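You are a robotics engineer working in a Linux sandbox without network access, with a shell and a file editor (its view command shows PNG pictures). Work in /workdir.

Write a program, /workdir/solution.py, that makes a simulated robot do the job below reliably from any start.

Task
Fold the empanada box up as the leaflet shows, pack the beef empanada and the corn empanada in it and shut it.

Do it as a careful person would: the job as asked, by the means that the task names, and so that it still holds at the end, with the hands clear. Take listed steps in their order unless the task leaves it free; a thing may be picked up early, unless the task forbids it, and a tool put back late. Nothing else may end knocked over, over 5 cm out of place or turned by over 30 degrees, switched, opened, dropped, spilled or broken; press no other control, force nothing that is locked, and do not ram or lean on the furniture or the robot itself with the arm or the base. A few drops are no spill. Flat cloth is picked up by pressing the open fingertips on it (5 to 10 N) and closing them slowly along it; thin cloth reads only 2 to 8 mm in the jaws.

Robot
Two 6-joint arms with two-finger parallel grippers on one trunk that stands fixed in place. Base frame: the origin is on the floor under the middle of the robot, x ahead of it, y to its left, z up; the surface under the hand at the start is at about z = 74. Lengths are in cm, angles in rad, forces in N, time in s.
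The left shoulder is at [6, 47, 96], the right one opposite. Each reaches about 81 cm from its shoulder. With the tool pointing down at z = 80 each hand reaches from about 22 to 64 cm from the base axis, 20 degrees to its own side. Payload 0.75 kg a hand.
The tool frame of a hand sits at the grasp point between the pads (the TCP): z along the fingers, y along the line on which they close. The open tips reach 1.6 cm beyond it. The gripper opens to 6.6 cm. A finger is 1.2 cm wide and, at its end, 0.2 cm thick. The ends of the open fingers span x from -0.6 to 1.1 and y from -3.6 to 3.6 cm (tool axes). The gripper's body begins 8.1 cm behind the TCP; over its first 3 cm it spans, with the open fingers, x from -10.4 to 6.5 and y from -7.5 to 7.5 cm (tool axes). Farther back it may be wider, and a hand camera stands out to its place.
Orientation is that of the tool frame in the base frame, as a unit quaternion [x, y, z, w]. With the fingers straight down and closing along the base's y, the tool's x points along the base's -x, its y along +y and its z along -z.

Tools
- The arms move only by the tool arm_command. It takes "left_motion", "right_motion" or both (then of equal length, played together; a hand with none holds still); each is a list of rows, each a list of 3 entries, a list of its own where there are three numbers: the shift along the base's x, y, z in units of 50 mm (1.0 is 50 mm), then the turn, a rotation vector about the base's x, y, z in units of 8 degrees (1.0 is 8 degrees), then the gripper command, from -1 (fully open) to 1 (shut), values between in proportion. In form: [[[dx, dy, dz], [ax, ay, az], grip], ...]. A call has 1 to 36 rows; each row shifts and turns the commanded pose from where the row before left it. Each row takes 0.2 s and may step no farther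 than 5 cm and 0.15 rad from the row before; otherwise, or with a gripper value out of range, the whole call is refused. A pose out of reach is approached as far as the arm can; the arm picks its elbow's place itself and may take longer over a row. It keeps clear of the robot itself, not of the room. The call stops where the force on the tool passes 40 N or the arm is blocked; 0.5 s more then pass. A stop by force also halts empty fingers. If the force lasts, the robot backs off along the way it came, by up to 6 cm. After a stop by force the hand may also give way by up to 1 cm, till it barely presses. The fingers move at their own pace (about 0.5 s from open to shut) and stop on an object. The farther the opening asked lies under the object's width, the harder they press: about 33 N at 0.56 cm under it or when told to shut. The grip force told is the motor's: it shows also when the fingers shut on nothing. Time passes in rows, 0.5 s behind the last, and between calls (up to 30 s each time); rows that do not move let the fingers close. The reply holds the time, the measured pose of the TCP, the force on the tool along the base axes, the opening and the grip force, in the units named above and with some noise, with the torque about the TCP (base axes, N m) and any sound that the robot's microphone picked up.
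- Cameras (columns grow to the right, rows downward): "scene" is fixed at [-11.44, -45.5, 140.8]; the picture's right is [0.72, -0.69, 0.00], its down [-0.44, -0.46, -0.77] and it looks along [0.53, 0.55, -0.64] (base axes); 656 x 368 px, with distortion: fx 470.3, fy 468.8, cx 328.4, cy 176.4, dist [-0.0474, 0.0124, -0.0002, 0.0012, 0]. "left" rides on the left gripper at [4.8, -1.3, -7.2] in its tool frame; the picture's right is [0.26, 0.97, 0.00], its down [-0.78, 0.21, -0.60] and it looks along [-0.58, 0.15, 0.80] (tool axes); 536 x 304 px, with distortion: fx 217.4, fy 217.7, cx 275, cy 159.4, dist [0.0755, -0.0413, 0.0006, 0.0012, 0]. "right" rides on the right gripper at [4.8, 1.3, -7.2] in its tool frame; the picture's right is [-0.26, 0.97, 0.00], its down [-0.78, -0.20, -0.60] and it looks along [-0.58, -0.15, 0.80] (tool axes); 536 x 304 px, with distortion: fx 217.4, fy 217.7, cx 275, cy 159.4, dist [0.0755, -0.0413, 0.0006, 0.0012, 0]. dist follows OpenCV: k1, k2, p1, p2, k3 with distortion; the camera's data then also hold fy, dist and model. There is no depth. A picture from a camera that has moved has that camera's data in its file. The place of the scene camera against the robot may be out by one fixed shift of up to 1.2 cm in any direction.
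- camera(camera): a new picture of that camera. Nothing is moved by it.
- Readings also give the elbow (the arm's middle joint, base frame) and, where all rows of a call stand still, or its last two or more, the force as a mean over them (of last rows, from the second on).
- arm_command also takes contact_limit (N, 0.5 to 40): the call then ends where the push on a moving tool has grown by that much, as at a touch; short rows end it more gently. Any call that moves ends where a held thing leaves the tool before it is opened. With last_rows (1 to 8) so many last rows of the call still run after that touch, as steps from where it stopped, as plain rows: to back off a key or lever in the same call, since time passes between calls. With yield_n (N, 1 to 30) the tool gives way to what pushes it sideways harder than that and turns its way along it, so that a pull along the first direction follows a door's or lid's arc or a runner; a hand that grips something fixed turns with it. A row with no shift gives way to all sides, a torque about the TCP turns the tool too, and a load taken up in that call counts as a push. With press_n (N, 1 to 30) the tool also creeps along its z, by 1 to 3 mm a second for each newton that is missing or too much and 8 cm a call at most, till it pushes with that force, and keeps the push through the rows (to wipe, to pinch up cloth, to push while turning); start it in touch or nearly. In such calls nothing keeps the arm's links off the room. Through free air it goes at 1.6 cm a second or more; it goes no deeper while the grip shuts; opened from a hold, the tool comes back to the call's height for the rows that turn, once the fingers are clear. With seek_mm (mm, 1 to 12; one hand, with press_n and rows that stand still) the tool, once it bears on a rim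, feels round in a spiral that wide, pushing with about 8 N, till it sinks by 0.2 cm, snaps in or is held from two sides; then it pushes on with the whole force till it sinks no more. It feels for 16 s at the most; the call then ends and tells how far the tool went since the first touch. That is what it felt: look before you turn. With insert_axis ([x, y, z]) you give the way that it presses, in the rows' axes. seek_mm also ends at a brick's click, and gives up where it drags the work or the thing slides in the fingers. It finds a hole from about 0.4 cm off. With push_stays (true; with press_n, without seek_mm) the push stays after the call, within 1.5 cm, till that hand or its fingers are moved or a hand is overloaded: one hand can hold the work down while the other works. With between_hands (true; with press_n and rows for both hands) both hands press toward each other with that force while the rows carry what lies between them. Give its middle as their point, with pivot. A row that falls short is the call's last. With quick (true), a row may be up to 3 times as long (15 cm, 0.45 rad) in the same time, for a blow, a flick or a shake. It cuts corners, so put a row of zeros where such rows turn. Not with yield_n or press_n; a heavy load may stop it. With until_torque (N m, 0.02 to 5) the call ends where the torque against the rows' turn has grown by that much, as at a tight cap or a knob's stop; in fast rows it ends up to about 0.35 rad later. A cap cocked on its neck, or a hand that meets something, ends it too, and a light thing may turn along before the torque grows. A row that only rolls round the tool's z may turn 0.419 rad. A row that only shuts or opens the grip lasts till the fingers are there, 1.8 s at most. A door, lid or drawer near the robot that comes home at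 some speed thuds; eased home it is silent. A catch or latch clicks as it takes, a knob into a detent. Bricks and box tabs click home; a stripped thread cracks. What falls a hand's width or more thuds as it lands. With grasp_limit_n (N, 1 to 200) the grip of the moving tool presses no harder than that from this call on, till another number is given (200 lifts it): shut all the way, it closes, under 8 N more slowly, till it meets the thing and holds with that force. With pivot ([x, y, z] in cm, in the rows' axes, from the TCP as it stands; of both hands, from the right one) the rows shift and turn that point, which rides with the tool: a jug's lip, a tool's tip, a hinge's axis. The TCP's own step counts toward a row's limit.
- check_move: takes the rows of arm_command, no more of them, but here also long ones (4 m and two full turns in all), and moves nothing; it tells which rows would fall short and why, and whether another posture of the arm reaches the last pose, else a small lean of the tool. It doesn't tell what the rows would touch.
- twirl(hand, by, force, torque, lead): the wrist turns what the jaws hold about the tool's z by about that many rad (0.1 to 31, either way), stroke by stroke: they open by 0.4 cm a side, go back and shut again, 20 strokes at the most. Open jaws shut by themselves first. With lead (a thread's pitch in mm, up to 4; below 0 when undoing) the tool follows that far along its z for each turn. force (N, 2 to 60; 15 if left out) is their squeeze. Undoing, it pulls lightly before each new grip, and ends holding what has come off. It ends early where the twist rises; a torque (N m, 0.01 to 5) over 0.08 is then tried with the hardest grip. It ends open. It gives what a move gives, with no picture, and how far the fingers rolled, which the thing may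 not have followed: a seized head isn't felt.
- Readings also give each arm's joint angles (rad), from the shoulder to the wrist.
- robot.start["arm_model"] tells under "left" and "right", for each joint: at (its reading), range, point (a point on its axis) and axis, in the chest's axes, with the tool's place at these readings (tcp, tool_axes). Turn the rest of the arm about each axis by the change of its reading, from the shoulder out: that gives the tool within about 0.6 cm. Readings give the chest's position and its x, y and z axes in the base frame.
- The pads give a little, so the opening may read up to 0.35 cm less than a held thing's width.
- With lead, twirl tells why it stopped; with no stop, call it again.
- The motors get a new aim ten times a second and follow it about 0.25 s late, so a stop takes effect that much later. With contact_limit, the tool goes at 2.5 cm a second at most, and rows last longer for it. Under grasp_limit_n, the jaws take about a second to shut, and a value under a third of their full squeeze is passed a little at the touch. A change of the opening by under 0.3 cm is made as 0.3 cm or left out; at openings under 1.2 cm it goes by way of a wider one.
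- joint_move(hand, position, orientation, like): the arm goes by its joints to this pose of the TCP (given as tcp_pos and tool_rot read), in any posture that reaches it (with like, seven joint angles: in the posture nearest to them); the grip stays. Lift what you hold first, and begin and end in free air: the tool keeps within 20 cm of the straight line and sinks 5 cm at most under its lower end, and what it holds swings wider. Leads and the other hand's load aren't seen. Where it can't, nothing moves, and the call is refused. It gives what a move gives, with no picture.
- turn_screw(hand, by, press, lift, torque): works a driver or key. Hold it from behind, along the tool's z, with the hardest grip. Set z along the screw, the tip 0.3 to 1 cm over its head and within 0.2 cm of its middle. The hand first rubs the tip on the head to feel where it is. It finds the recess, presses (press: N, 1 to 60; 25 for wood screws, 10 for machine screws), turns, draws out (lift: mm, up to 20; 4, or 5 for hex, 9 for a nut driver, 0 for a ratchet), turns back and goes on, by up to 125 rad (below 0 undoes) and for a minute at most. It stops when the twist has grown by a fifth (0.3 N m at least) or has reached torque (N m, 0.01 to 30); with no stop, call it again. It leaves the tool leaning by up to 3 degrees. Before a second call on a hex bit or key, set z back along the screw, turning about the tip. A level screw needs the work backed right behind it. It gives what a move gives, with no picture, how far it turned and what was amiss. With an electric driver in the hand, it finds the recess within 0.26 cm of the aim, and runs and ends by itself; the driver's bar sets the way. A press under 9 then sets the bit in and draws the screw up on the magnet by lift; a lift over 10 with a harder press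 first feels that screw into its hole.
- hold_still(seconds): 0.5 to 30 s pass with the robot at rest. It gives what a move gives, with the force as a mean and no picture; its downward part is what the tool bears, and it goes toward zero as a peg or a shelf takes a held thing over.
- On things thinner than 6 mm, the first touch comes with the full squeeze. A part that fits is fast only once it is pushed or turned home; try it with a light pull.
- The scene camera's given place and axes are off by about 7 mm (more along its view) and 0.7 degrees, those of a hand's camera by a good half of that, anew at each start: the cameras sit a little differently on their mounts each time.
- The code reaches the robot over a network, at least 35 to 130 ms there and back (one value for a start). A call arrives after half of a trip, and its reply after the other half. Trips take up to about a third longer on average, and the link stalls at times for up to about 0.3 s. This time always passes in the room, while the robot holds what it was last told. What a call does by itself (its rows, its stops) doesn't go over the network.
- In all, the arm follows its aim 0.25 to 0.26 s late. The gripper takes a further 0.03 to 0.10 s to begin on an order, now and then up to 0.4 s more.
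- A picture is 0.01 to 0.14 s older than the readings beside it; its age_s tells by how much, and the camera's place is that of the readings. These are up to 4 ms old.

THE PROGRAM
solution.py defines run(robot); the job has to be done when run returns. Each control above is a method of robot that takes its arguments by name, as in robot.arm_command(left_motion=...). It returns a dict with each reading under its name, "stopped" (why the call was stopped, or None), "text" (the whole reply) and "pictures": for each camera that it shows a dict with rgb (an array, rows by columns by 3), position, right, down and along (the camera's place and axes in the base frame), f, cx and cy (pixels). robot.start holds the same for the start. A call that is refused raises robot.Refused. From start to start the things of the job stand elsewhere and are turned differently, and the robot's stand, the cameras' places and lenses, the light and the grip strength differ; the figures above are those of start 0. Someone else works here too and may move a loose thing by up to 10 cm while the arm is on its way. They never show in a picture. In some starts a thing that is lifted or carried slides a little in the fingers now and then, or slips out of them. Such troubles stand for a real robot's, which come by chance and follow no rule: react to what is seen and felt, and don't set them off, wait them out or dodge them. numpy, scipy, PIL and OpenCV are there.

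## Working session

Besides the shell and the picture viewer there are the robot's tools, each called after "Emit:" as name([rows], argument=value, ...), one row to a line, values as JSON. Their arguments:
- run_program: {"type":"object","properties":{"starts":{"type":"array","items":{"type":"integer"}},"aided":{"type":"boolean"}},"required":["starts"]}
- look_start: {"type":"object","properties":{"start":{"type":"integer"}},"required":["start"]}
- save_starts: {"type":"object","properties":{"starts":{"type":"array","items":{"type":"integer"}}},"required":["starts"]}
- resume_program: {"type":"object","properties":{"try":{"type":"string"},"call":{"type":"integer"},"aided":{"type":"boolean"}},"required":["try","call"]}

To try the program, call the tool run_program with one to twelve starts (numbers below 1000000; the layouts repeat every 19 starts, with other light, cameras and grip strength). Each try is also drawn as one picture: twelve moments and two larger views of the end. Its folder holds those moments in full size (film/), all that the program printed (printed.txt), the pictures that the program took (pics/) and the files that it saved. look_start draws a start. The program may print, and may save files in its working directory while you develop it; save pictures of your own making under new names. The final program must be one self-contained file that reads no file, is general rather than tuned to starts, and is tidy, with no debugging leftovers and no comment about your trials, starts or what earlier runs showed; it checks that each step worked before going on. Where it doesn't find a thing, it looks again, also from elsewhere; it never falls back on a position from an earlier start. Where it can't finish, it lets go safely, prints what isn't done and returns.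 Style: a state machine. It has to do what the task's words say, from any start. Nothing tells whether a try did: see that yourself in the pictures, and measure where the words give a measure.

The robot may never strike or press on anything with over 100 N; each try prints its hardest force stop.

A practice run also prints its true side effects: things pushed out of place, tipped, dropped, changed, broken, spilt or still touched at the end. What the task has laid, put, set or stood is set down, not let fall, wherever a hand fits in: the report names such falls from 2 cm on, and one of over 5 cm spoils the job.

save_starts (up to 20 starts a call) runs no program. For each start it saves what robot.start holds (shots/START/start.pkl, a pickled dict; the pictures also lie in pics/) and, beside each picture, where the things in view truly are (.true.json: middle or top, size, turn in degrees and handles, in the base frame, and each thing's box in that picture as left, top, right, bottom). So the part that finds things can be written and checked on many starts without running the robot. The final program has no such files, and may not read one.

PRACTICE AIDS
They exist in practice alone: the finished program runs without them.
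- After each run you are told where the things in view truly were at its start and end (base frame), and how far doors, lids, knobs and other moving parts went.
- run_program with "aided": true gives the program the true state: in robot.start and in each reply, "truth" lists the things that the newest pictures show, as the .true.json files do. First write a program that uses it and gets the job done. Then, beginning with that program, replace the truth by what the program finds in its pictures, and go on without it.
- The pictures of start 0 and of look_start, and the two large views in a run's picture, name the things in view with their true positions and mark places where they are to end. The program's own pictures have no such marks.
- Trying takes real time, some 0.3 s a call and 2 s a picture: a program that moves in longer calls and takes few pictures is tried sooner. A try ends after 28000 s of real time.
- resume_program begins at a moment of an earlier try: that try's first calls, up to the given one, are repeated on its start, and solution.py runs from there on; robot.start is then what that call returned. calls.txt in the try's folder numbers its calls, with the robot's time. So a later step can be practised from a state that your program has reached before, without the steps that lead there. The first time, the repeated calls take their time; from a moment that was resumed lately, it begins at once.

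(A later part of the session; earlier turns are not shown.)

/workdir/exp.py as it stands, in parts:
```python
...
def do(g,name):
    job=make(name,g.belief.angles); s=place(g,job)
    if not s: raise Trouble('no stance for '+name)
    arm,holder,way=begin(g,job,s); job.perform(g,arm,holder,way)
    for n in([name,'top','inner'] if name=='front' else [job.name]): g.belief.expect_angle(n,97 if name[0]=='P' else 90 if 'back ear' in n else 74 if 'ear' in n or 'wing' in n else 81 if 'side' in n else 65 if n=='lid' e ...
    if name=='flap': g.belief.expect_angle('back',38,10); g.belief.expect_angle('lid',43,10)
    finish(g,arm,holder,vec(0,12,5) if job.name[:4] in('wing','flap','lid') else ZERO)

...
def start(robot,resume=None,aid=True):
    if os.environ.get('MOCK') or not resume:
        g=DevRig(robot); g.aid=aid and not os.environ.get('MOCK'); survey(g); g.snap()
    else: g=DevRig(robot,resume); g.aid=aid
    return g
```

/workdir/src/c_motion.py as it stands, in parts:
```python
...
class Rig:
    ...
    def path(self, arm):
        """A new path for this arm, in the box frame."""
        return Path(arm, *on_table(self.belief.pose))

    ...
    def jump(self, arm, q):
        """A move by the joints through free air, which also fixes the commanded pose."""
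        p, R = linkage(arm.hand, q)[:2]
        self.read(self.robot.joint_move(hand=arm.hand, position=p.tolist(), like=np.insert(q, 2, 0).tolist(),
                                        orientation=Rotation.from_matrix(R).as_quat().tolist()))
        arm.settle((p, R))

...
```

```bash
cd /workdir && sed -n 281,531p src/f_steps.py
```

```text
    def like(self, way):
        return -abs(way[0]) / 100

    def load(self, way, spots):
        return 2 * norm(spots - self.grip(way, self.STOPS[1])[0], axis=1)

    def grip(self, way, stop, off=0.0):
        R, t = (part[INDEX['flap']] for part in panel_frames(self.state(stop)))
        tool = R @ tool_axes(turn_z(rad(way[0])) @ -EY, way[1] * UP)
        return R @ vec(0, 27.8, HALF) + t - off * tool[:, 2], tool, TIP

    def hover(self, way):
        return *self.grip(way, self.stops[0], 5), OPEN

    def keys(self, way):
        grips = [self.hover(way)[:3], *(self.grip(way, stop) for stop in self.stops), self.grip(way, self.stops[-1], 3.6)]
        return [(point - R @ pivot, R, 3) for point, R, pivot in grips]

    def perform(self, rig, arm, holder, way):
        rig.play(rig.path(arm).to(*self.grip(way, self.stops[0]), step=1.2).to(gap=0, rows=5).to(rows=2))
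        if not arm.holds_card():
            raise Trouble('the flap is not in the fingers')
        for number, (start, end) in enumerate(zip(self.stops, self.stops[1:])):
            path = rig.path(arm)
            for stop in np.linspace(start, end, 2 + int(np.abs(end - start).max() / 6))[1:]:
                path.to(*self.grip(way, stop))
            rig.play(path, holding=True)
            if number % 2:
                rig.wait(CREASING / 2)
        rig.play(rig.path(arm).to(gap=OPEN, rows=4).to(*self.grip(way, self.stops[-1], 3.6), step=1.5))


class Pinch(Job):
    """Folds a bent wing or flap right over and pinches it flat on the lid, so that it springs back past upright.

    A stop tells where the fingertip behind the lid goes: how far inside the crease, how far behind the lid and how
    far up along it; then the tool's roll round the crease, the jaws' gap, the back wall's angle and the lid's slope.
    """

    def __init__(self, name, angles, ways):
        self.name, self.angles, self.ways = name, angles, ways
        self.rest = deg(angles[[INDEX['back'], INDEX['lid']]]).cumsum()
        stands = {stop[5:] for way in ways for stop in self.stops(way) + self.lead(way)}
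        self.prepare(holds_on(['floor'], standing_points(*(with_stand(angles, *stand) for stand in stands))))

    def lead(self, way):
        return []

    def load(self, way, spots):
        return 2 * norm(spots - self.pose(way, self.stops(way)[-1])[0], axis=1)

    def pose(self, way, stop):
        (inside, behind, higher, roll, gap, *stand), i = stop, INDEX[self.name]
        R, t = (part[INDEX['lid']] for part in panel_frames(with_stand(self.angles, *stand)))
        point = HINGE[i] * np.abs(OUT[i]) + self.PLACE + higher * EY - inside * OUT[i] - behind * UP
        gap = gap * (gap > 2)
        return R @ point + t, R @ turn(-rad(roll) * AXIS[i]) @ tool_axes(-EY, way[0] * UP), finger(-way[0], gap), gap

    def hover(self, way):
        return self.pose(way, self.stops(way)[0])

    def keys(self, way):
        poses = [self.pose(way, stop) for stop in self.stops(way) + self.lead(way) + self.leave(way)]
        return [(point - R @ pivot, R, gap) for point, R, pivot, gap in poses]

    def follow(self, rig, arm, way, stops, rows):
        path = rig.path(arm)
        for start, end in zip(stops, stops[1:]):
            for stop in np.linspace(start, end, 1 + rows + int(np.abs(vec(end) - start)[5:].max() / 6))[1:]:
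                path.to(*self.pose(way, stop), step=1.2)
        return path

    def perform(self, rig, arm, holder, way):
        stops, lead = self.stops(way), self.lead(way)
        for pair in zip(stops, stops[1:]):
            rig.play(self.follow(rig, arm, way, pair, 3))
        rig.wait(self.PINCHING)
        for pair in zip(stops[-1:] + lead, lead):
            rig.play(self.follow(rig, arm, way, pair, 3), holding=True)
            rig.wait(CREASING / 2)
        rig.play(self.follow(rig, arm, way, (stops + lead)[-1:] + self.leave(way), 4))


class WingPinch(Pinch):
    PLACE, PINCHING = vec(0, 21.9, 0), 0.6

    def __init__(self, name, angles):
        super().__init__(name, angles, [(1,), (-1,)])

    def stops(self, way):
        rest, raised = tuple(self.rest), tuple(self.rest + (0, 6))
        closing = ((0.55, 46, 5.9), (0.45, 37, 4.9), (0.35, 27, 4.1), (0.2, 15, 3.2), (0.1, 4, 2.2), (0.1, 0, 0))
        return ([(1.8, 1.2, 9.5, 30, OPEN, *rest), (2.0, 1.0, 0, 30, OPEN, *rest), (2.0, 1.0, 0, 30, OPEN, *raised)]
                + [(3.0, behind, 0, roll, gap, *raised) for behind, roll, gap in closing])

    def leave(self, way):
        return [(3.0, 0.1, higher, 0, 5.0, *self.rest) for higher in (0, 10)]


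class Shut(Job):
    """One hand strokes the lid over from behind; the other backs the front wall and then tucks the flap in.

    The stroke begins low, so that the back wall is up before the wings pass the ears. It is made by the upper
    finger, and ends with the lower one behind the back wall. Stops are a fingertip's y and z and the tool's lean.
    """

    STROKE = ((23.0, 12.0, 38), (12.4, 11.0, 36), (12.0, 5.0, 33), (10.6, 4.9, 33), (8.6, 5.5, 33), (6.8, 6.0, 33), (4.5, 6.4, 33), (2.5, 6.9, 33))
    LOWER, HOME = (1.7, 5.5, 22), (1.3, 4.65, 15)
    BACKING, READY, TUCKED = (-8.0, 2.2, 40), (-10.8, 5.4, 17), (-6.0, 5.4, 17)

    def __init__(self, angles):
        self.name, self.ways = 'lid', (1, -1)
        holds = []
        for roll in (0, 45, -45, 90, -90):
            hold = Hold(*self.before(roll, *self.BACKING)[:2], abs(roll) / 4, 0, 0.0)
            hold.roll, hold.pivot = roll, self.before(roll, *self.BACKING)[2]
            hold.keys = tool_keys(self.before(roll, *stop) for stop in (self.BACKING, self.READY, self.TUCKED))
            holds.append(hold)
        self.prepare(holds)

    def load(self, way, spots):
        return np.zeros(len(spots))

    def behind(self, side, y, z, lean):
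        return vec(0, y, z), tool_axes(leaning(-EY, lean), side * UP), finger(side, OPEN + 0.4), OPEN

    def before(self, roll, y, z, lean):
        R = tool_axes(leaning(EY, lean), EX) @ turn_z(rad(roll))
        return vec(0, y, z), R, TIP + np.sign(np.round(R[1], 1)) * (0.5, 0.2, 0), 0

    def hover(self, way):
        return self.behind(way, *self.STROKE[0])

    def keys(self, way):
        return tool_keys(self.behind(way, *stop) for stop in (*self.STROKE, self.LOWER, self.HOME))

    def perform(self, rig, arm, holder, way):
        roll = rig.mem['s'][3].roll
        for stop in self.STROKE[1:]:
            rig.play(rig.path(arm).to(*self.behind(way, *stop), step=0.5))
        rig.play(rig.path(holder).by(-3 * EY).to(*self.before(roll, *self.READY), step=1.0))
        for y in (-8.5, -7.2, -6.0):
            rig.play(rig.path(holder).to(*self.before(roll, y, *self.TUCKED[1:]), push=4 * EY, step=0.4), rig.path(arm).to(push=-4 * EY, rows=3))
        rig.play(rig.path(arm).to(*self.behind(way, *self.LOWER), push=-4 * EY - 6 * UP, step=0.25))
        rig.play(rig.path(holder).to(*self.before(roll, *self.READY), push=ZERO, step=0.6), rig.path(arm).to(push=-5 * UP, rows=3))
        rig.play(rig.path(arm).to(*self.behind(way, *self.HOME), step=0.25))
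        rig.wait(CREASING)
        for _ in range(3):
            rig.play(rig.path(arm).by(vec(0, 0.7, 1.5), push=ZERO, rows=4))
        rig.wait(10)


class LidLift(EdgeLift):
    """Lifts the lid by the flap's edge and creases it, so that it stands up."""

    PUSH, CARRY, OVER = 5.0, 32, 115

    def __init__(self, angles):
        super().__init__('lid', 17.88, (-3.5, 0, 3.5), (22,), (0,))
        self.prepare(holds_on(['floor'], standing_points(angles, with_angle(angles, 'lid', self.OVER))))

    def under(self, way, degrees):
        radius, lean = np.interp(degrees, (self.CARRY, 55, self.OVER), (self.width, 16.2, 15.6)), np.interp(degrees, (self.CARRY, 55), (22, 40))
        return (self.on(way, degrees, radius, HALF), *self.tool((*way[:3], lean)))

    def keys(self, way):
        stops = [(self.at(way, self.width + 1, 0), *self.tool(way))] + [self.under(way, a) for a in (32, 75, self.OVER)]
        return [(point - R @ pivot, R, OPEN) for point, R, pivot in stops]

    def perform(self, rig, arm, holder, way):
        self.lift_edge(rig, arm, holder, way)
        path = rig.path(arm)
        for degrees in (36, 40, 45, 50, 55):
            path.to(*self.under(way, degrees), push=-np.interp(degrees, (32, 55), (4, 0)) * self.along(degrees))
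        rig.play(path, rig.path(holder).to(push=-HOLD_FORCE * UP, rows=4))
        for a, b in ((55, 75), (75, 95), (95, self.OVER)):
            path = rig.path(arm)
            for degrees in np.linspace(a, b, 5)[1:]:
                path.to(*self.under(way, degrees))
            rig.play(path)
        rig.wait(CREASING)
        for a, b in ((self.OVER, 85), (85, 65), (65, 50), (50, 36)):
            path = rig.path(arm)
            for degrees in np.linspace(a, b, 5)[1:]:
                path.to(self.on(way, degrees, 15.8, HALF))
            rig.play(path)
            rig.wait(3)
        rig.play(rig.path(arm).by(-6 * path.R[:, 2]))


class FrontRoll(EdgeLift):
    """Creases the wall's top, raises the front wall, curls the inner wall over the ears and pinches it home."""

    PUSH, CARRY, STRAIGHTEN = 7.0, 62, 24
    # the outer fingertip's way: how far inside the front crease and how high, the tool's lean, the jaws' gap
    RISE = ((-6.2, 0.3, 38, OPEN), (-3.8, 0.4, 38, OPEN), (-3.3, 1.9, 38, OPEN), (-2.0, 3.1, 40, OPEN),
            (-0.3, 3.6, 44, OPEN))
    CURL = ((-0.3, 3.6, 44, 4.2), (-0.3, 3.2, 25, 4.0), (-0.3, 2.2, 12, 4.0), (-0.3, 0.5, -3, 4.0), (-0.3, 0.5, -3, 2.6))

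    def __init__(self, angles):
        super().__init__('top', 5.02, (0,), (22,), (0,))
        self.prepare(holds_from_behind(standing_points(angles)))

    def load(self, way, spots):
        return np.maximum(super().load(way, spots), 10 + 14 * spots[:, 1])

    def stop(self, way, inside, height, lean, gap):
        return (vec(0, HINGE[INDEX['front'], 1] + inside, height),
                tool_axes(leaning(EY, lean), way[2] * self.out), finger(way[2], gap), gap)

    def grip(self, way, raised):
        """The fingertips' place and the tool's axes on the inner wall, with the front wall at this angle."""
        corner = HINGE[INDEX['front']] + WIDTH[INDEX['front']] * self.along(raised)
        return corner + 2.8 * self.along(98), tool_axes(-self.along(98), way[2] * self.out)

    def keys(self, way):
        R, pivot = self.tool(way)
        stops = [(self.at(way, self.width + 1, 0), R, pivot, OPEN), (*self.grip(way, 42), TIP, OPEN)]
        stops += [self.stop(way, *stop) for stop in (self.RISE[0], self.RISE[-1], self.CURL[-1])]
        return [(point - R @ pivot, R, gap) for point, R, pivot, gap in stops]

    def crease_top(self, rig, arm, holder, way):
        level = self.lift_edge(rig, arm, holder, way)
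        path = rig.path(arm).to(self.at(way, 0.8, 3.4) + level, push=-4 * self.out, step=0.5)
        rig.play(path.to(self.at(way, -1.8, 3.2) + level, step=0.5).to(rows=1),
                 rig.path(holder).to(push=-HOLD_FORCE * UP, rows=4))
        rig.wait(CREASING)
        path = rig.path(arm).to(self.at(way, 0.6, 3.2) + level, push=ZERO, step=1.0)
        rig.play(path.to(*self.grip(way, 3), TIP, 4.0, rows=3).to(gap=0, rows=4).to(rows=2))
        if not arm.holds_card():
            raise Trouble('the inner wall is not in the fingers')
        path = rig.path(arm)
        for raised in (8, 14, 20, 27, 34, 42, 42, 42, 42, 34, 25):
            path.put(*self.grip(way, raised), push=3 * UP)
        rig.play(path)
        rig.play(rig.path(arm).to(gap=OPEN, push=ZERO, rows=4))
        return level

    def perform(self, rig, arm, holder, way):
        level = self.crease_top(rig, arm, holder, way)
        point, R, pivot, gap = self.stop(way, *self.RISE[0])
        path = rig.path(arm).to(point + vec(0, -1, 3), R, pivot).to(point + level, step=1.0)
        for stops in [[stop] for stop in self.RISE[1:] + self.CURL]:
            for stop in stops:
                point, R, pivot, gap = self.stop(way, *stop)
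                push = 3 * unit(np.cross(self.axis, point - HINGE[INDEX['front']])) * (stop in self.RISE)
                path.to(point + level, R, pivot, gap, push, step=0.7, rows=3)
            rig.play(path)
            path = rig.path(arm)
        rig.play(rig.path(arm).to(self.stop(way, 0.35, 0.5, 0, 0)[0] + level, self.stop(way, 0, 0, 0, 0)[1], TIP, 0, rows=3).to(rows=4))
        rig.play(rig.path(arm).to(gap=3.0, push=ZERO, rows=4).by(6 * UP))
```

```bash
cd /workdir && cat > solution.py <<'EOF'
import sys; sys.path.insert(0,'/workdir')
from exp import *
def run(robot):
    g=start(robot,('053',489))
    for a in g.arms.values(): g.jump(a,a.aim_q)
    do(g,'shut')
EOF
cat src/h_move.py; cat offl.py; tail -3 runs/053*/calls.txt
```

```text
# ---------------------------------------------------------------- moving the box about

CENTROID = vec([[0, 6.4, 0]])
HOME = vec(39, 25, np.pi)
TRUNK_RADIUS, DRAG_FORCE = 17.0, 20.0


class Handle:
    """A way to take the box along: pressing on a flat panel, or gripping a standing side."""

    def __init__(self, hand, point, R, pivot, pressed, cost):
        self.hand, self.point, self.R, self.pivot, self.pressed, self.cost = hand, point, R, pivot, pressed, cost

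    def usable(self, rig, poses):
        """At which box poses the arm reaches this handle and keeps clear of the room."""
        p = placed(poses, (self.point - self.R @ self.pivot)[None])[:, 0]
        R = turn_z(poses[:, 2]) @ self.R
        good = joint_margin(rig.belief.joints(self.hand, p, R, sag=False)) > 0.07
        balls = hand_balls(p[good], R[good], OPEN if self.pressed else 3.0)
        good[good] = ((rig.room.clearance(balls) - RADII).min(1) > 1.2) & (rig.room.inside_table(p[good]) > 4)
        return good


def handles(angles):
    found = []
    for name in ('side+', 'side-'):
        if abs(deg(angles[INDEX[name]]) - 90) < 40:
            found += [Handle(hand, vec(HINGE[INDEX[name], 0], y, 1.8), tool_axes(leaning(EY, lean), side * EX), TIP,
                             False, abs(lean) / 3 + (hand == 'right') * 3)
                      for hand in SIGN for y in (3.5, -3.5) for lean in (0, 25, -25) for side in (1, -1)]
    if not found:
        holds = holds_on(lying_flat(angles, ('floor', 'back', 'lid', 'front', 'side+', 'side-')), standing_points(angles))
        found = [Handle('left', hold.spot, hold.R, hold.pivot, True, hold.lean / 3 + norm(hold.spot - CENTROID) / 2)
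                 for hold in holds[::7] if 0 < hold.lean < 30]
    return found


class Chart:
    """A grid of box poses round the present one, and which of them are free."""

    def __init__(self, rig, turning):
        self.rig, here = rig, rig.belief.pose
        poses = pose_grid(here, (30, 40, 3.7 * turning), (1.5, 2.0, rad(10)))
        poses = poses[np.abs(poses[:, 0, 0, 0] - 40) < 19][:, np.abs(poses[0, :, 0, 1] - 16) < 31]
        self.shape, self.poses = poses.shape[:3], poses.reshape(-1, 3)
        self.start = norm(self.poses - here, axis=1).argmin()
        card = card_points(rig.belief.angles)[0][:len(EDGE_POINT[::2]):3]
        points = placed(self.poses, card)
        self.room = np.min([rig.room.flat_clearance(points).min(1),
                            norm(points[..., :2], axis=-1).min(1) - TRUNK_RADIUS,
                            np.where(card[:, 2] > 3, points[..., 0] - PLATE_FRONT, 99).min(1),
                            rig.room.inside_table(placed(self.poses, CENTROID))[:, 0] - 4], 0)
        self.free = self.room > min(1.2, self.room[self.start] - 0.1)
        index = np.arange(len(self.poses)).reshape(self.shape)
        links = [(index[tuple(slice(max(0, -k), n - max(0, k)) for k, n in zip(step, self.shape))].ravel(),
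                  index[tuple(slice(max(0, k), n - max(0, -k)) for k, n in zip(step, self.shape))].ravel())
                 for step in np.argwhere(np.ones((3, 3, 3)))[:13] - 1]
        self.a, self.b = np.concatenate(links, 1)
        self.length = (norm((self.poses[self.a] - self.poses[self.b]) * [1, 1, 12], axis=1)
                       * (1 + 0.5 * np.clip(4 - self.room[self.a], 0, 4)))

    def costs(self, handle):
        """How far it is to each pose by this handle, and from which pose each is reached."""
        usable = self.free.copy()
        usable[usable] = handle.usable(self.rig, self.poses[usable])
        both = usable[self.a] & usable[self.b]
        graph = coo_matrix((self.length[both], (self.a[both], self.b[both])), (len(usable),) * 2)
        return dijkstra(graph, directed=False, indices=self.start, return_predecessors=True)


def plan_move(rig, suits, least):
    """A handle and a route to a pose that `suits` (a scoring function) better than `least`; None if there is none."""
    here = rig.belief.pose
    ways = [handle for handle in handles(rig.belief.angles) if handle.usable(rig, here[None])[0]]
    if not ways:
        return None
    ways = sorted(ways, key=lambda handle: handle.cost)[:14]
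    chart = Chart(rig, not ways[0].pressed)
    costs, parents = (np.array(part) for part in zip(*(chart.costs(handle) for handle in ways)))
    costs += vec([handle.cost for handle in ways])[:, None]
    away = chart.poses - HOME
    price = (costs.min(0) / 500 + norm(away[:, :2], axis=1) / 100 + np.abs(wrap(away[:, 2])) / 5
             + np.clip(3 - chart.room, 0, 3) / 10)
    best, value = None, -np.inf
    for k in np.argsort(price)[:min(2500, np.isfinite(price).sum())]:
        if 1 - price[k] <= value:
            break
        score = suits(chart.poses[k], max(least, value + price[k]))
        if score > least and score - price[k] > value:
            best, value = k, score - price[k]
    if best is None or best == chart.start:
        return None
    way, route = costs[:, best].argmin(), [best]
    while route[-1] != chart.start:
        route.append(parents[way, route[-1]])
    return ways[way], chart.poses[route[::-1]]


def move_box(rig, handle, route):
    arm, high = rig.arms[handle.hand], 3.5 if handle.pressed else 5.5
    rig.approach(arm, handle.point + high * UP, handle.R, handle.pivot, OPEN)
    check_box(rig, arm)
    if handle.pressed:
        rig.play(rig.path(arm).to(handle.point + 0.6 * UP).to(handle.point, push=-DRAG_FORCE * UP, rows=3))
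    else:
        rig.play(rig.path(arm).to(handle.point + 4 * UP, gap=4.0).to(handle.point, step=1.2).to(gap=0, rows=3))
        if not arm.holds_card():
            raise Trouble('the side is not in the fingers')
    route = route + np.linspace(1, 0, len(route))[:, None] * (rig.belief.pose - route[0])
    for _ in range(2):
        route[1:-1] = (route[:-2] + 2 * route[1:-1] + route[2:]) / 4
    path = Path(arm)
    for before, pose in zip(route, route[1:]):
        origin, axes = on_table(pose)
        push = handle.pressed * DRAG_FORCE * (0.22 * unit((pose - before) * [1, 1, 0]) - UP)
        path.to(origin + axes @ handle.point, axes @ handle.R, push=push, step=1.4)
    path.to(push=-0.7 * handle.pressed * DRAG_FORCE * UP, rows=3)
    rig.play(path)
    rig.belief.expect_box(*route[-1], 1.0, 0.05)
    path = rig.path(arm) if handle.pressed else rig.path(arm).to(gap=3.0, rows=3)
    rig.play(path.by(high * UP, push=ZERO, rows=3).to(gap=OPEN))
from devtools import *
def rig_at(run,n):
    sn=pickle.load(open(glob.glob(f'/workdir/runs/{run}_*')[0]+'/snaps.pkl','rb')); n=max(k for k in sn if k<=n)
    g=Rig.__new__(Rig); g.belief,g.arms,g.T,g.mem,g.room=pickle.loads(sn[n]); g.left,g.right=g.arms['left'],g.arms['right']; return g
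def fmap(g,job,yaws=(150,180,210),xs=range(28,52,3),ys=range(8,40,3)):
    print('x:',list(xs),' yaws',yaws)
    for y in ys:
        print(f'{y:3d}','   '.join(''.join((lambda s:'. ' if not s else s[1][0]+str(min(9,int(s[0]*10))))(job.stance(g,vec(x,y,rad(w)))) for x in xs) for w in yaws))
490 1504.4 s arm_command
491 1510.2 s arm_command
492 1512.0 s arm_command
```

Emit:
resume_program(try="053_start0", call=489, aided=true)

```text
start 0: the program ran to its end; ended at 1593 s after 31 calls; force stops 0; side effects: none; picture: runs/054_start0/film.png
truly, at the start (base frame, cm): empanada box middle [41.8, 21.8, 74.1], turned 164.0 degrees; beef empanada middle [34.4, -21.6, 76.1], turned 32.0 degrees; empanada box inside top [41.7, 21.7, 74.3], turned 164.0 degrees; corn empanada middle [38.7, -30.7, 76.1], turned 17.0 degrees; serving board middle [36.5, -26.1, 74.4], turned 25.0 degrees; empanada box lid flap middle [34.0, -5.3, 74.1], turned to 0.0 degrees (shut 90.0, open 0.0); empanada box left lid wing middle [45.4, 0.4, 74.1], turned to 0.0 degrees (shut 90.0, open 0.0); empanada box lid middle [36.5, 3.3, 74.1], turned to 0.0 degrees (shut 90.0, open 0.0); empanada box right back ear middle [29.1, 15.2, 74.1], turned to 0.0 degrees (shut 90.0, open 0.0); empanada box back wall middle [39.1, 12.3, 74.1], turned to -0.0 degrees (shut 90.0, open 0.0); empanada box right lid wing middle [27.3, 5.6, 74.1], turned to 0.0 degrees (shut 90.0, open 0.0); empanada box right side middle [31.8, 24.7, 74.1], turned to 0.0 degrees (shut 90.0, open 0.0); empanada box left back ear middle [49.1, 9.5, 74.1], turned to 0.0 degrees (shut 90.0, open 0.0); empanada box left side middle [51.8, 19.0, 74.1], turned to 0.0 degrees (shut 90.0, open 0.0); empanada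 box front wall middle [44.5, 31.4, 74.1], turned to -0.0 degrees (shut 90.0, open 0.0); empanada box right front ear middle [34.6, 34.5, 74.1], turned to -0.0 degrees (shut 90.0, open 0.0)
truly, at the end (base frame, cm): beef empanada middle [34.4, -21.6, 76.1], turned 32.0 degrees; empanada box inside top [29.7, 15.2, 74.3], turned 176.0 degrees; corn empanada middle [38.7, -30.7, 76.1], turned 17.0 degrees; empanada box lid middle [29.6, 14.6, 78.4], turned to 94.4 degrees (shut 90.0, open 0.0); empanada box back wall middle [29.1, 7.6, 76.4], turned to 87.4 degrees (shut 90.0, open 0.0); empanada box right lid wing middle [22.3, 15.4, 76.7], turned to 101.4 degrees (shut 90.0, open 0.0); empanada box wall top middle [30.3, 22.7, 78.7], turned to 81.7 degrees (shut 90.0, open 0.0); empanada box right side middle [21.6, 16.0, 76.4], turned to 89.6 degrees (shut 90.0, open 0.0); empanada box inner wall middle [30.2, 22.3, 76.5], turned to 97.3 degrees (shut 90.0, open 0.0); empanada box left side middle [37.8, 14.7, 76.4], turned to 89.6 degrees (shut 90.0, open 0.0); empanada box front wall middle [30.3, 23.0, 76.4], turned to 89.4 degrees (shut 90.0, open 0.0); serving board middle [36.5, -26.1, 74.4], turned 25.0 degrees
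truly, parts that move: empanada box lid flap turns from 90 (shut) to 0 (open) degrees: 0 at the start, 0 to 129.9 on the way, 85.2 at the end; empanada box left lid wing turns from 90 (shut) to 0 (open) degrees: 0 at the start, 0 to 101.8 on the way, 101.3 at the end; empanada box lid turns from 90 (shut) to 0 (open) degrees: 0 at the start, 0 to 94.4 on the way, 94.4 at the end; empanada box right back ear turns from 90 (shut) to 0 (open) degrees: 0 at the start, 0 to 146.9 on the way, 89.4 at the end; empanada box back wall turns from 90 (shut) to 0 (open) degrees: -0 at the start, -0.1 to 90.7 on the way, 87.4 at the end; empanada box right lid wing turns from 90 (shut) to 0 (open) degrees: 0 at the start, 0 to 102 on the way, 101.4 at the end; empanada box right side turns from 90 (shut) to 0 (open) degrees: 0 at the start, 0 to 89.7 on the way, 89.6 at the end; empanada box left back ear turns from 90 (shut) to 0 (open) degrees: 0 at the start, 0 to 145.9 on the way, 89.4 at the end
```

```bash
cd /workdir && ./ll 300 | grep -v 'finish\|move_box\|look . ok'
```

```text
/workdir/runs/054_start0
489 JUMP left [-0.006, -0.002, 0.004, 0.009, -0.004, -0.012]
490 JUMP right [0.004, -0.007, 0.01, -0.001, -0.004, 0.011]
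JOB lid 1.00 right 1 hold [0.0, -8.0, 2.2] 11.25 [0.0, 0.6, -0.8]
494 begin |l e[0.04,0.12,0.06] 0.4 F[2,-2,2] | 29.7,14.3,178 F=89 T=82 I=97 B=24 L=39 S+=89 S-=89 Eb+=88 Eb-=87 W+=102 W-=102
496 look r BAD 7/6 d[0.0, 0.0],0.0 err[0.1, 0.2],0 | 29.7,14.3,178 Fl=34 | 
497 perform |r e[-0.04,0.26,-0.15] 0.2 F[2,4,1] | 29.7,14.5,178 B=30 L=53
498 perform |r e[-0.16,0.22,0] 0.2 F[2,3,2] | 29.7,14.4,178 B=29 L=51
499 perform |r e[-0.21,0.34,0.04] 0.2 F[2,7,2] | 29.7,14.5,178 B=37 L=63
500 perform |r e[-0.51,0.53,-0.05] 0.8 F[3,10,4] | 29.8,14.6,178 F=90 B=55 L=66 Eb+=94 Eb-=94
501 perform |r e[-0.39,0.35,0.03] 0.5 F[2,7,2] | 29.7,14.6,178 F=89 B=76 L=60 Eb+=92 Eb-=88
502 perform |r e[-0.3,0.3,0.09] 0.3 F[2,7,2] | 29.7,14.5,178 B=83 L=68 Eb+=89 Eb-=89
503 perform |r e[-0.25,0.24,0.11] 0.3 F[2,7,2] | 29.7,14.5,178 B=84 L=72
504 perform |l e[-0.11,0.05,-0.06] 0.2 F[-0,-2,-3] | 29.7,14.7,178 
505 perform |l e[-0.19,-0.33,-0.21] 0.7 F[2,-8,-1] |r e[0.16,-0.51,0.95] 1.5 F[3,10,9] | 29.5,15.4,176 B=89 L=58 Fl=70 Eb+=90 Eb-=90
506 perform |l e[-0.05,0.12,-0.07] 0.4 F[3,-7,-1] |r e[0.15,-0.61,1.12] 1.6 F[1,7,6] | 29.5,15.5,176 B=90 L=55 Fl=104
507 perform |l e[-0.19,-0.38,-0.19] 0.5 F[4,-13,2] |r e[0.06,-0.52,1.09] 1.5 F[2,11,8] | 29.7,15.7,175 B=86 L=59 Fl=113 Eb+=89 Eb-=89
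508 perform |r e[-0.23,-0.34,2.36] 1.7 F[9,28,25] o6.42/0 | 29.9,15.9,174 B=91 L=56 Fl=130 Eb+=90 Eb-=90
509 perform |l e[-0,0.06,-0.03] 0.3 F[-3,2,-2] |r e[-0.03,-0.03,0.24] 0.2 F[-1,-2,4] | 29.7,15.5,176 B=86 L=83 Fl=91 Eb+=89 Eb-=89
510 perform |r e[0.07,0.41,-0.12] 0.5 F[4,10,7] | 29.7,15.2,176 B=91 L=92 Fl=88 S+=90 S-=90 Eb+=94 Eb-=94 W+=101 W-=101
511 wait 29.7,15.4,176 
512 perform |r e[0.12,0.01,0.25] 0.5 F[-4,-10,-2] | 29.7,15.3,176 B=87 L=94 Fl=85 Eb+=89 Eb-=89
513 perform |r e[0.16,-0.04,0.18] 0.5 F[-4,-9,-2] | 29.7,15.3,176 
514 perform |r e[0.24,-0.01,0.19] 0.5 F[-3,-9,-3] | 29.7,15.3,176 
515 wait 29.7,15.3,176 
```

View /workdir/runs/054_start0/film.png

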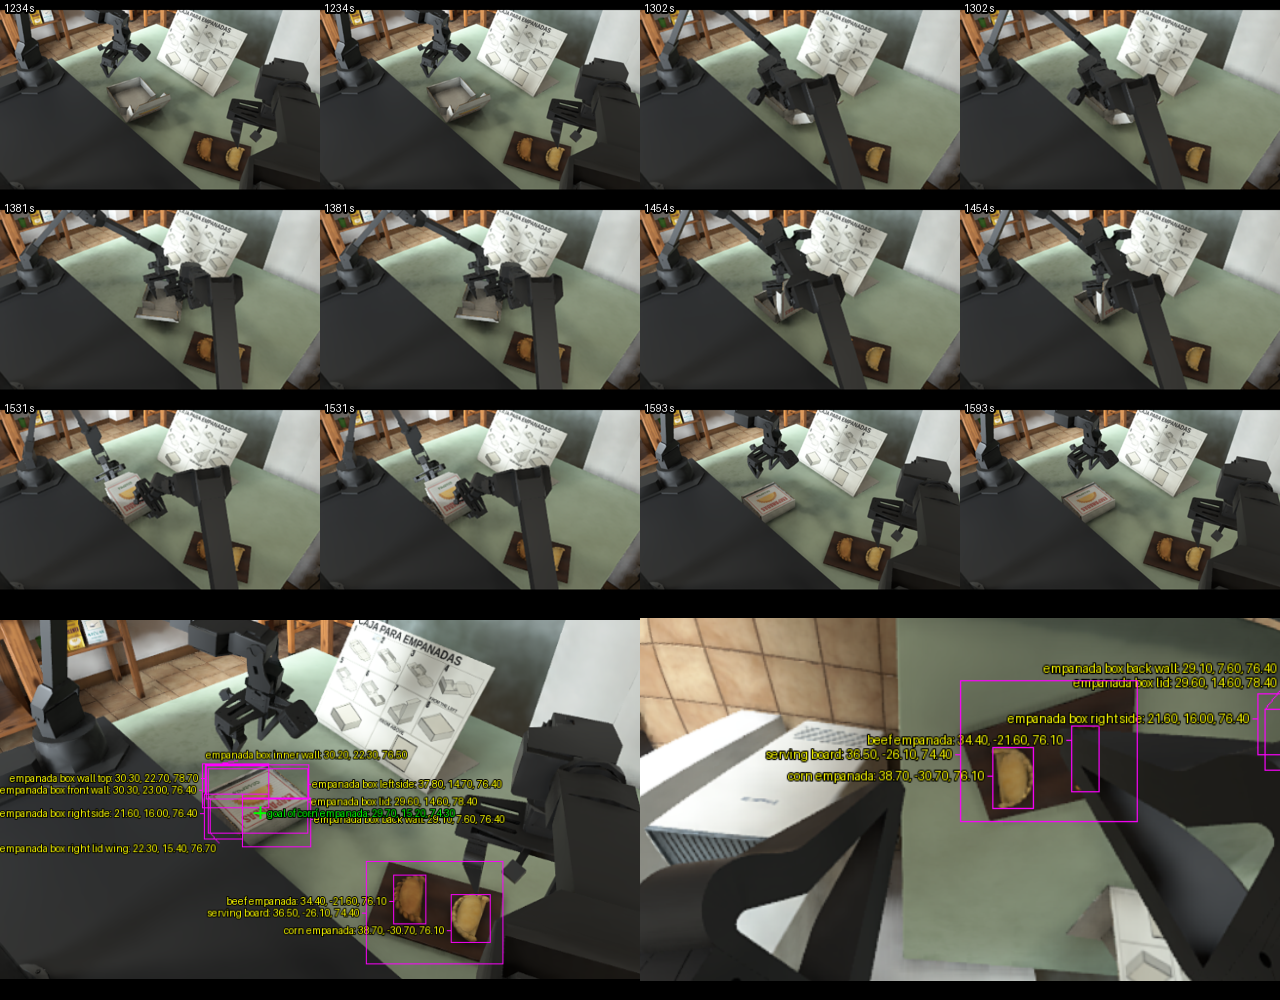

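```bash
cd /workdir
cat src/b_vision.py
```

```text
# ---------------------------------------------------------------- seeing

OUTLINE_EDGE, CUT_EDGE, CREASE = 0, 1, 2


class View:
    """An undistorted picture with its colour features and the camera's given pose."""

    def __init__(self, picture):
        u, _, v = np.linalg.svd(np.column_stack([picture[k] for k in ('right', 'down', 'along')]))
        self.R, self.t = u @ v, vec(picture['position'])
        self.focal = vec(picture['f'], picture.get('fy', picture['f']))
        self.centre = vec(picture['cx'], picture['cy'])
        matrix = np.column_stack([np.diag([*self.focal, 1])[:, :2], [*self.centre, 1]])
        self.rgb = cv2.undistort(picture['rgb'], matrix, vec(picture.get('dist', [0] * 5))).astype(np.float32)
        self.size = vec(self.rgb.shape[1::-1])
        log = np.log(cv2.GaussianBlur(self.rgb, (0, 0), 0.6) + 6)
        self.pink = log @ np.float32([0.6, -1, 0.4])
        self.light = log.mean(-1)
        self.brown = log[..., 0] - log[..., 2]
        self.features = np.dstack([self.pink, self.light, self.brown])
        self.dark = min(4.3, np.percentile(self.light, 75) - 0.8)
        self.split = self.card_table_split()
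        self.classify()

    def card_table_split(self):
        """The pinkness halfway between the green table's and the card's."""
        split, pink = -0.062, self.pink[(self.light > self.dark + 0.3) & (self.brown < 0.45)]
        for _ in range(3):
            near = pink[np.abs(pink - split) < 0.1]
            table, card = near[near < split], near[near > split]
            if min(len(table), len(card)) > 1500:
                split = np.clip((np.median(table) + np.median(card)) / 2, -0.095, -0.03)
        return split

    def classify(self):
        """How much each pixel looks like the table, like card or paper, like food, and like the board or food."""
        def above(image, level, width):
            return np.clip((image - level) / width + 0.5, 0, 1)

        green = (self.pink < self.split) & (self.light > self.dark) & (self.brown < 0.45)
        self.warm = self.brown - (np.median(self.brown[green]) if green.sum() > 500 else 0.15)
        bright, pinkish = above(self.light, self.dark, 0.2), above(self.pink, self.split, 0.03)
        plain = 1 - above(self.warm, 0.25, 0.1)
        self.table, self.pale = bright * plain * (1 - pinkish), bright * plain * pinkish
        self.food = above(self.warm, 0.42, 0.1) * above(self.light, self.dark - 0.4, 0.2)
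        self.wood = np.maximum(self.food, (1 - bright) * pinkish * above(self.warm, 0.1, 0.1))

    def blank_out(self, mask):
        """Make these pixels count as showing nothing."""
        for image in (self.features, self.table, self.pale, self.food, self.wood):
            image[mask > 0] = 0

    def project(self, points, R, t):
        c = (points - t) @ R
        return self.centre + self.focal * c[..., :2] / np.maximum(c[..., 2:], 0.3), c[..., 2]

    def rays(self, pixels, R):
        return np.column_stack([(pixels - self.centre) / self.focal, np.ones(len(pixels))]) @ R.T

    def sample(self, image, pixels):
        """Image values at these pixels; NaN outside the picture."""
        grid = np.clip(pixels, -9, 9999).astype(np.float32).reshape(len(pixels), -1, 2)
        values = cv2.remap(image, grid, None, cv2.INTER_LINEAR, borderValue=(np.nan,) * 4)
        return values.reshape(pixels.shape[:-1] + image.shape[2:])

    def edge_geometry(self, points, along, outward, R, t):
        """Pixels and picture normals of edge points, and how they move along these with the point."""
        pixels, depth = self.project(points, R, t)
        tangent = unit(self.project(points + 0.02 * along, R, t)[0] - pixels)
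        normal = np.column_stack([-tangent[:, 1], tangent[:, 0]])
        away = self.project(points + 0.02 * outward, R, t)[0] - pixels
        normal *= np.sign((normal * away).sum(1) + 1e-12)[:, None]
        gain = normal * self.focal / depth[:, None]
        gain = np.column_stack([gain, -(gain * (pixels - self.centre) / self.focal).sum(1)]) @ R.T
        return pixels, normal, gain


class Marks:
    """The box's edges that a camera at R, t (box frame) should see, and their derivatives."""

    def __init__(self, view, R, t, angles):
        frames = panel_frames(angles)
        axes = frames[0][EDGE_PANEL]
        points = apply(axes, EDGE_POINT) + frames[1][EDGE_PANEL]
        along, out, normal = apply(axes, EDGE_ALONG), apply(axes, EDGE_OUT), axes[:, :, 2]
        distance, ray = norm(points - t, axis=1), unit(points - t)
        pixel_size = distance / view.focal[0]
        aside = unit(np.cross(ray, along))
        aside *= np.sign((aside * out).sum(1) + 1e-9)[:, None]
        pixels, depth = view.project(points, R, t)
        _, other = first_panel(frames, t, ray, EDGE_PANEL)
        seen = ((depth > 2) & (pixels > 4).all(1) & (pixels < view.size - 5).all(1)
                & (np.abs((ray * along).sum(1)) < 0.97) & (other > distance - 0.35))
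        corner = points + normal * HALF * np.sign((aside * normal).sum(1))[:, None]
        face = points - normal * HALF * np.sign((ray * normal).sum(1))[:, None]
        on_card = first_panel(frames, t, corner + 2.5 * aside * pixel_size[:, None] - t)[0] >= 0
        outline = seen & ~on_card
        cut = (seen & on_card & (EDGE_HINGE < 0) & (-(ray * out).sum(1) * 2 * HALF > 1.2 * pixel_size)
               & (points[:, 2] > 0.6))
        crease = (seen & on_card & (EDGE_HINGE == EDGE_PANEL) & (np.abs(angles[EDGE_PANEL]) < 0.12)
                  & (np.abs((ray * normal).sum(1)) > 0.3) & ~MOVED_BY[EDGE_PANEL, INDEX['front']])
        chosen = np.concatenate([np.flatnonzero(mask) for mask in (outline, cut, crease)])
        points = np.concatenate([corner[outline], points[cut], face[crease]])
        self.kind = np.repeat([OUTLINE_EDGE, CUT_EDGE, CREASE], [outline.sum(), cut.sum(), crease.sum()])
        self.panel = EDGE_PANEL[chosen]
        self.pixels, self.normal, gain = view.edge_geometry(points, along[chosen], aside[chosen], R, t)
        pivots, hinge_axes = apply(frames[0], HINGE) + frames[1], apply(frames[0], AXIS)
        by_hinge = np.einsum('nk,njk->nj', gain, np.cross(hinge_axes, points[:, None] - pivots))
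        self.jacobian = np.column_stack([-gain, -np.cross(points - t, gain), by_hinge * MOVED_BY[self.panel]])
        self.view = view

    def responses(self, reach):
        """How well each mark's kind of edge shows at each offset along its normal, and where it is hidden."""
        view, pad = self.view, 6
        steps = np.arange(-reach - pad, reach + pad + 1)
        tangent = self.normal[:, ::-1] * [1, -1]
        pixels = (self.pixels[:, None, None] + steps[:, None, None] * self.normal[:, None, None]
                  + vec(-2, 0, 2)[:, None] * tangent[:, None, None])
        values = view.sample(view.features, pixels)
        dark = ~(values[..., 1].min(2) > view.dark)
        pink, light, brown = np.moveaxis(np.nan_to_num(values.mean(2)), -1, 0)

        def at(profile, *offsets):
            return np.mean([profile[:, pad + k:profile.shape[1] - pad + k] for k in offsets], 0)

        def cardlike(pinkness):
            return np.clip((pinkness - view.split) / 0.03 + 0.5, 0, 1)

        outline = ((at(pink, -1, -2) - at(pink, 1, 2)) / 0.05
                   * cardlike(at(pink, -2, -3)) * (1 - cardlike(at(pink, 3, 4))))
        cut = (at(brown, -1, 0, 0, 1) - np.maximum(at(brown, 4), at(brown, -4))) / 0.06
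        crease = ((np.minimum(at(light, 4, 5), at(light, -4, -5)) - at(light, -1, 0, 0, 1)) / 0.03
                  * cardlike(at(pink, 0)))
        hidden = at(dark, -5, -3, 3, 5) > 0
        return np.choose(self.kind[:, None], [outline, cut, crease]) * ~hidden, hidden

    def search(self, reach):
        """Find each mark's edge within `reach` pixels; sets its offset and weight."""
        response, hidden = self.responses(reach + 1)
        steps, middle = np.arange(-reach, reach + 1), response[:, 1:-1]
        peak = (middle >= response[:, :-2]) & (middle > response[:, 2:]) & (middle > 0.6)
        score = peak * (np.minimum(middle, 1.5) * np.exp(-1.4 * (steps / reach)**2) + 0.01 * middle)
        best, n = score.argmax(1), np.arange(len(score))
        a, b, c = (response[n, best + k] for k in range(3))
        self.offset = (steps[best] + 0.5 * (a - c) / np.minimum(a - 2 * b + c, -1e-6)
                       - 0.9 * (self.kind == OUTLINE_EDGE))
        self.weight = (score[n, best] > 0) * np.clip(b / 1.5, 0, 1) * vec(1, 0.7, 0.7)[self.kind]
        self.hidden = hidden[:, reach + 1]


def robust_step(jacobian, offset, weight, scale, prior_information, prior_offset):
    """One robust least-squares step, and the information that the measurements carry."""
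    step = np.zeros(jacobian.shape[1])
    for width in (2, 1, 1, 1, 1):
        w = weight / (1 + ((offset - jacobian @ step) / (scale * width))**2) / (2 * scale)**2
        information = jacobian.T @ (jacobian * w[:, None])
        step = np.linalg.solve(information + prior_information,
                               jacobian.T @ (w * offset) - prior_information @ prior_offset)
    return step, information


def fit_box(view, R, t, angles, covariance, start=None, reaches=(24, 16, 10, 6, 4, 3, 3)):
    """Change of the camera's pose (box frame) and of the hinges that lays the model on the picture."""
    prior = np.linalg.inv(covariance)
    change = np.zeros(len(prior)) if start is None else start.copy()
    for reach in reaches:
        marks = Marks(view, turn(change[3:6]) @ R, t + change[:3], angles + change[6:])
        if len(marks.kind) < 10:
            return None
        marks.search(reach)
        step, information = robust_step(marks.jacobian, marks.offset, marks.weight, max(0.7, reach / 5),
                                        prior, change)
        change += step
    marks.matched = (marks.weight > 0) & (np.abs(marks.offset - marks.jacobian @ step) < 1.8)
    return change, np.linalg.inv(information + prior), marks


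def fit_mount(view, R, t):
    """Shift and turn of a hand camera from its given pose R, t (tool frame), from the open fingertips."""
    corners = vec([-0.49, 3.35, 0.07], [-0.08, 3.28, 1.67], [0.91, 3.3, 1.67], [1.48, 3.3, 0.07])
    shares = np.linspace(0.15, 0.85, 6)[:, None]
    points = np.concatenate([a + (b - a) * shares for a, b in zip(corners, corners[1:])])
    along = np.repeat(np.diff(corners, axis=0), len(shares), 0)
    outward = np.cross(along, EY)
    points, along, outward = (np.concatenate([v, v * [1, -1, 1]]) for v in (points, along, outward))
    prior, change, grey = np.diag(vec([0.3] * 3 + [0.004] * 3)**-2), np.zeros(6), view.rgb.mean(-1)
    for reach in (22, 14, 8, 4, 3):
        pixels, normal, gain = view.edge_geometry(points, along, outward, turn(change[3:]) @ R, t + change[:3])
        steps = np.arange(-reach - 2, reach + 3)
        profile = np.nan_to_num(view.sample(grey, pixels[:, None] + steps[:, None] * normal[:, None]))
        rise = (profile[:, 3:-1] - profile[:, 1:-3]) * (profile[:, 4:] + 8 > 1.35 * (profile[:, :-4] + 8))
        rise *= profile[:, :-4] < 95
        best, n = np.clip(rise.argmax(1), 1, 2 * reach - 1), np.arange(len(rise))
        a, b, c = (rise[n, best + k] for k in (-1, 0, 1))
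        offset = best - reach + np.clip(0.5 * (a - c) / np.minimum(a - 2 * b + c, -1e-6), -1, 1)
        jacobian = np.column_stack([-gain, -np.cross(points - t - change[:3], gain)])
        step, information = robust_step(jacobian, offset, (b > 12) * 1.0, max(0.6, reach / 5), prior, change)
        change += step
    matched = (b > 12) & (np.abs(offset - jacobian @ step) < 1.2)
    return (change, np.linalg.inv(information + prior)) if matched.sum() >= 28 else None


class Belief:
    """A Kalman filter over the arms' and cameras' errors, the box's pose and its hinge angles."""

    ARM = {'left': 0, 'right': 22}
    OFFSETS, SAG, BASE, MOUNT = np.arange(6), np.arange(6, 10), np.arange(10, 16), np.arange(16, 22)
    SCENE, BOX, HINGES = np.arange(44, 50), np.arange(50, 56), np.arange(56, 56 + COUNT)
    PICTURE_NOISE = np.diag(vec([0.08] * 3 + [0.004] * 3 + [0.002] * COUNT)**2)

    def __init__(self):
        arm = ([0.02] * 3 + [0.06] * 3 + [0.001, 0.002, 0.015, 0.015]
               + [0.4] * 3 + [0.008] * 3 + [0.3] * 3 + [0.004] * 3)
        self.spread = np.diag(vec(2 * arm + [0.9] * 3 + [0.009] * 3 + [1e-3] * (6 + COUNT))**2)
        self.mean = np.zeros(len(self.spread))
        self.mean[self.BOX[2]] = TABLE
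        self.has_box = False

    @property
    def angles(self):
        return self.mean[self.HINGES]

    @property
    def pose(self):
        return self.mean[self.BOX[[0, 1, 5]]]

    def angle(self, name):
        return deg(self.angles[INDEX[name]])

    def box(self, state=None):
        """The box frame's origin and axes."""
        x, y, z, roll, pitch, yaw = (self.mean if state is None else state)[self.BOX]
        return vec(x, y, z), turn_z(yaw) @ turn(vec(roll, pitch, 0))

    def take_over(self, other):
        self.mean, self.spread, self.has_box = other.mean, other.spread, other.has_box

    def reset(self, indices, mean, deviation):
        self.mean[indices] = mean
        self.spread[indices, :] = self.spread[:, indices] = 0
        self.spread[indices, indices] = np.square(deviation)

    def expect_box(self, x, y, yaw, shift, twist):
        self.has_box = True
        self.reset(self.BOX, [x, y, TABLE, 0, 0, yaw], [shift, shift, 0.01, 0.002, 0.002, twist])

    def loosen_box(self, shift, twist):
        self.expect_box(*self.pose, shift, twist)

    def expect_angle(self, name, degrees, deviation):
        self.reset(self.HINGES[[INDEX[name]]], rad(degrees), rad(deviation))

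    def joint_errors(self, hand, q, state):
        sag = np.concatenate([[0], state[self.ARM[hand] + self.SAG], [0]])
        return state[self.ARM[hand] + self.OFFSETS] + sag * gravity_torques(hand, q)

    def tool(self, hand, q, state=None):
        """Where the tool truly is at these joint readings."""
        state = self.mean if state is None else state
        base = state[self.ARM[hand] + self.BASE]
        p, R = linkage(hand, q + self.joint_errors(hand, q, state))[:2]
        return shoulder(hand) + base[:3] + turn(base[3:]) @ (p - shoulder(hand)), turn(base[3:]) @ R

    def joints(self, hand, p, R, sag=True):
        """The joint readings that truly put the tool there."""
        base = self.mean[self.ARM[hand] + self.BASE]
        q = inverse(hand, shoulder(hand) + (p - shoulder(hand) - base[:3]) @ turn(base[3:]), turn(-base[3:]) @ R)
        if sag and np.isfinite(q).all():
            return q - self.joint_errors(hand, q, self.mean)
        return q - self.mean[self.ARM[hand] + self.OFFSETS]

    def camera(self, view, state=None):
        """The true axes and place of the camera that took this view."""
        state = self.mean if state is None else state
        if view.camera == 'scene':
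            return turn(state[self.SCENE[3:]]) @ view.R, view.t + state[self.SCENE[:3]]
        p, R = self.tool(view.camera, view.joints, state)
        mount = state[self.ARM[view.camera] + self.MOUNT]
        return R @ turn(mount[3:]) @ view.mount[0], p + R @ (view.mount[1] + mount[:3])

    def camera_on_box(self, view, state=None):
        (R, t), (origin, axes) = self.camera(view, state), self.box(state)
        return axes.T @ R, (t - origin) @ axes

    def prediction(self, view):
        """The camera's pose in the box frame, and the derivatives and covariance of it and the hinges."""
        R, t = self.camera_on_box(view)
        jacobian = np.zeros((6 + COUNT, len(self.mean)))
        jacobian[6:, self.HINGES] = np.eye(COUNT)
        own = self.SCENE if view.camera == 'scene' else self.ARM[view.camera] + np.arange(22)
        for k in (*own, *self.BOX):
            state = self.mean.copy()
            state[k] += 1e-5
            R2, t2 = self.camera_on_box(view, state)
            jacobian[:6, k] = np.concatenate([t2 - t, rotvec(R2 @ R.T)]) / 1e-5
        return R, t, jacobian, jacobian @ self.spread @ jacobian.T + self.PICTURE_NOISE

    def absorb(self, jacobian, before, change, after):
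        """Take in a fit that moved a prediction by `change` and narrowed it from `before` to `after`."""
        gain = self.spread @ jacobian.T @ np.linalg.inv(before)
        self.mean = self.mean + gain @ change
        spread = self.spread - gain @ (before - after) @ gain.T
        self.spread = (spread + spread.T) / 2

    def calibrate_mount(self, view):
        fit = fit_mount(view, *view.mount)
        if fit is not None:
            indices = self.ARM[view.camera] + self.MOUNT
            self.mean[indices] = fit[0]
            self.spread[np.ix_(indices, indices)] = fit[1]
        return fit is not None
```

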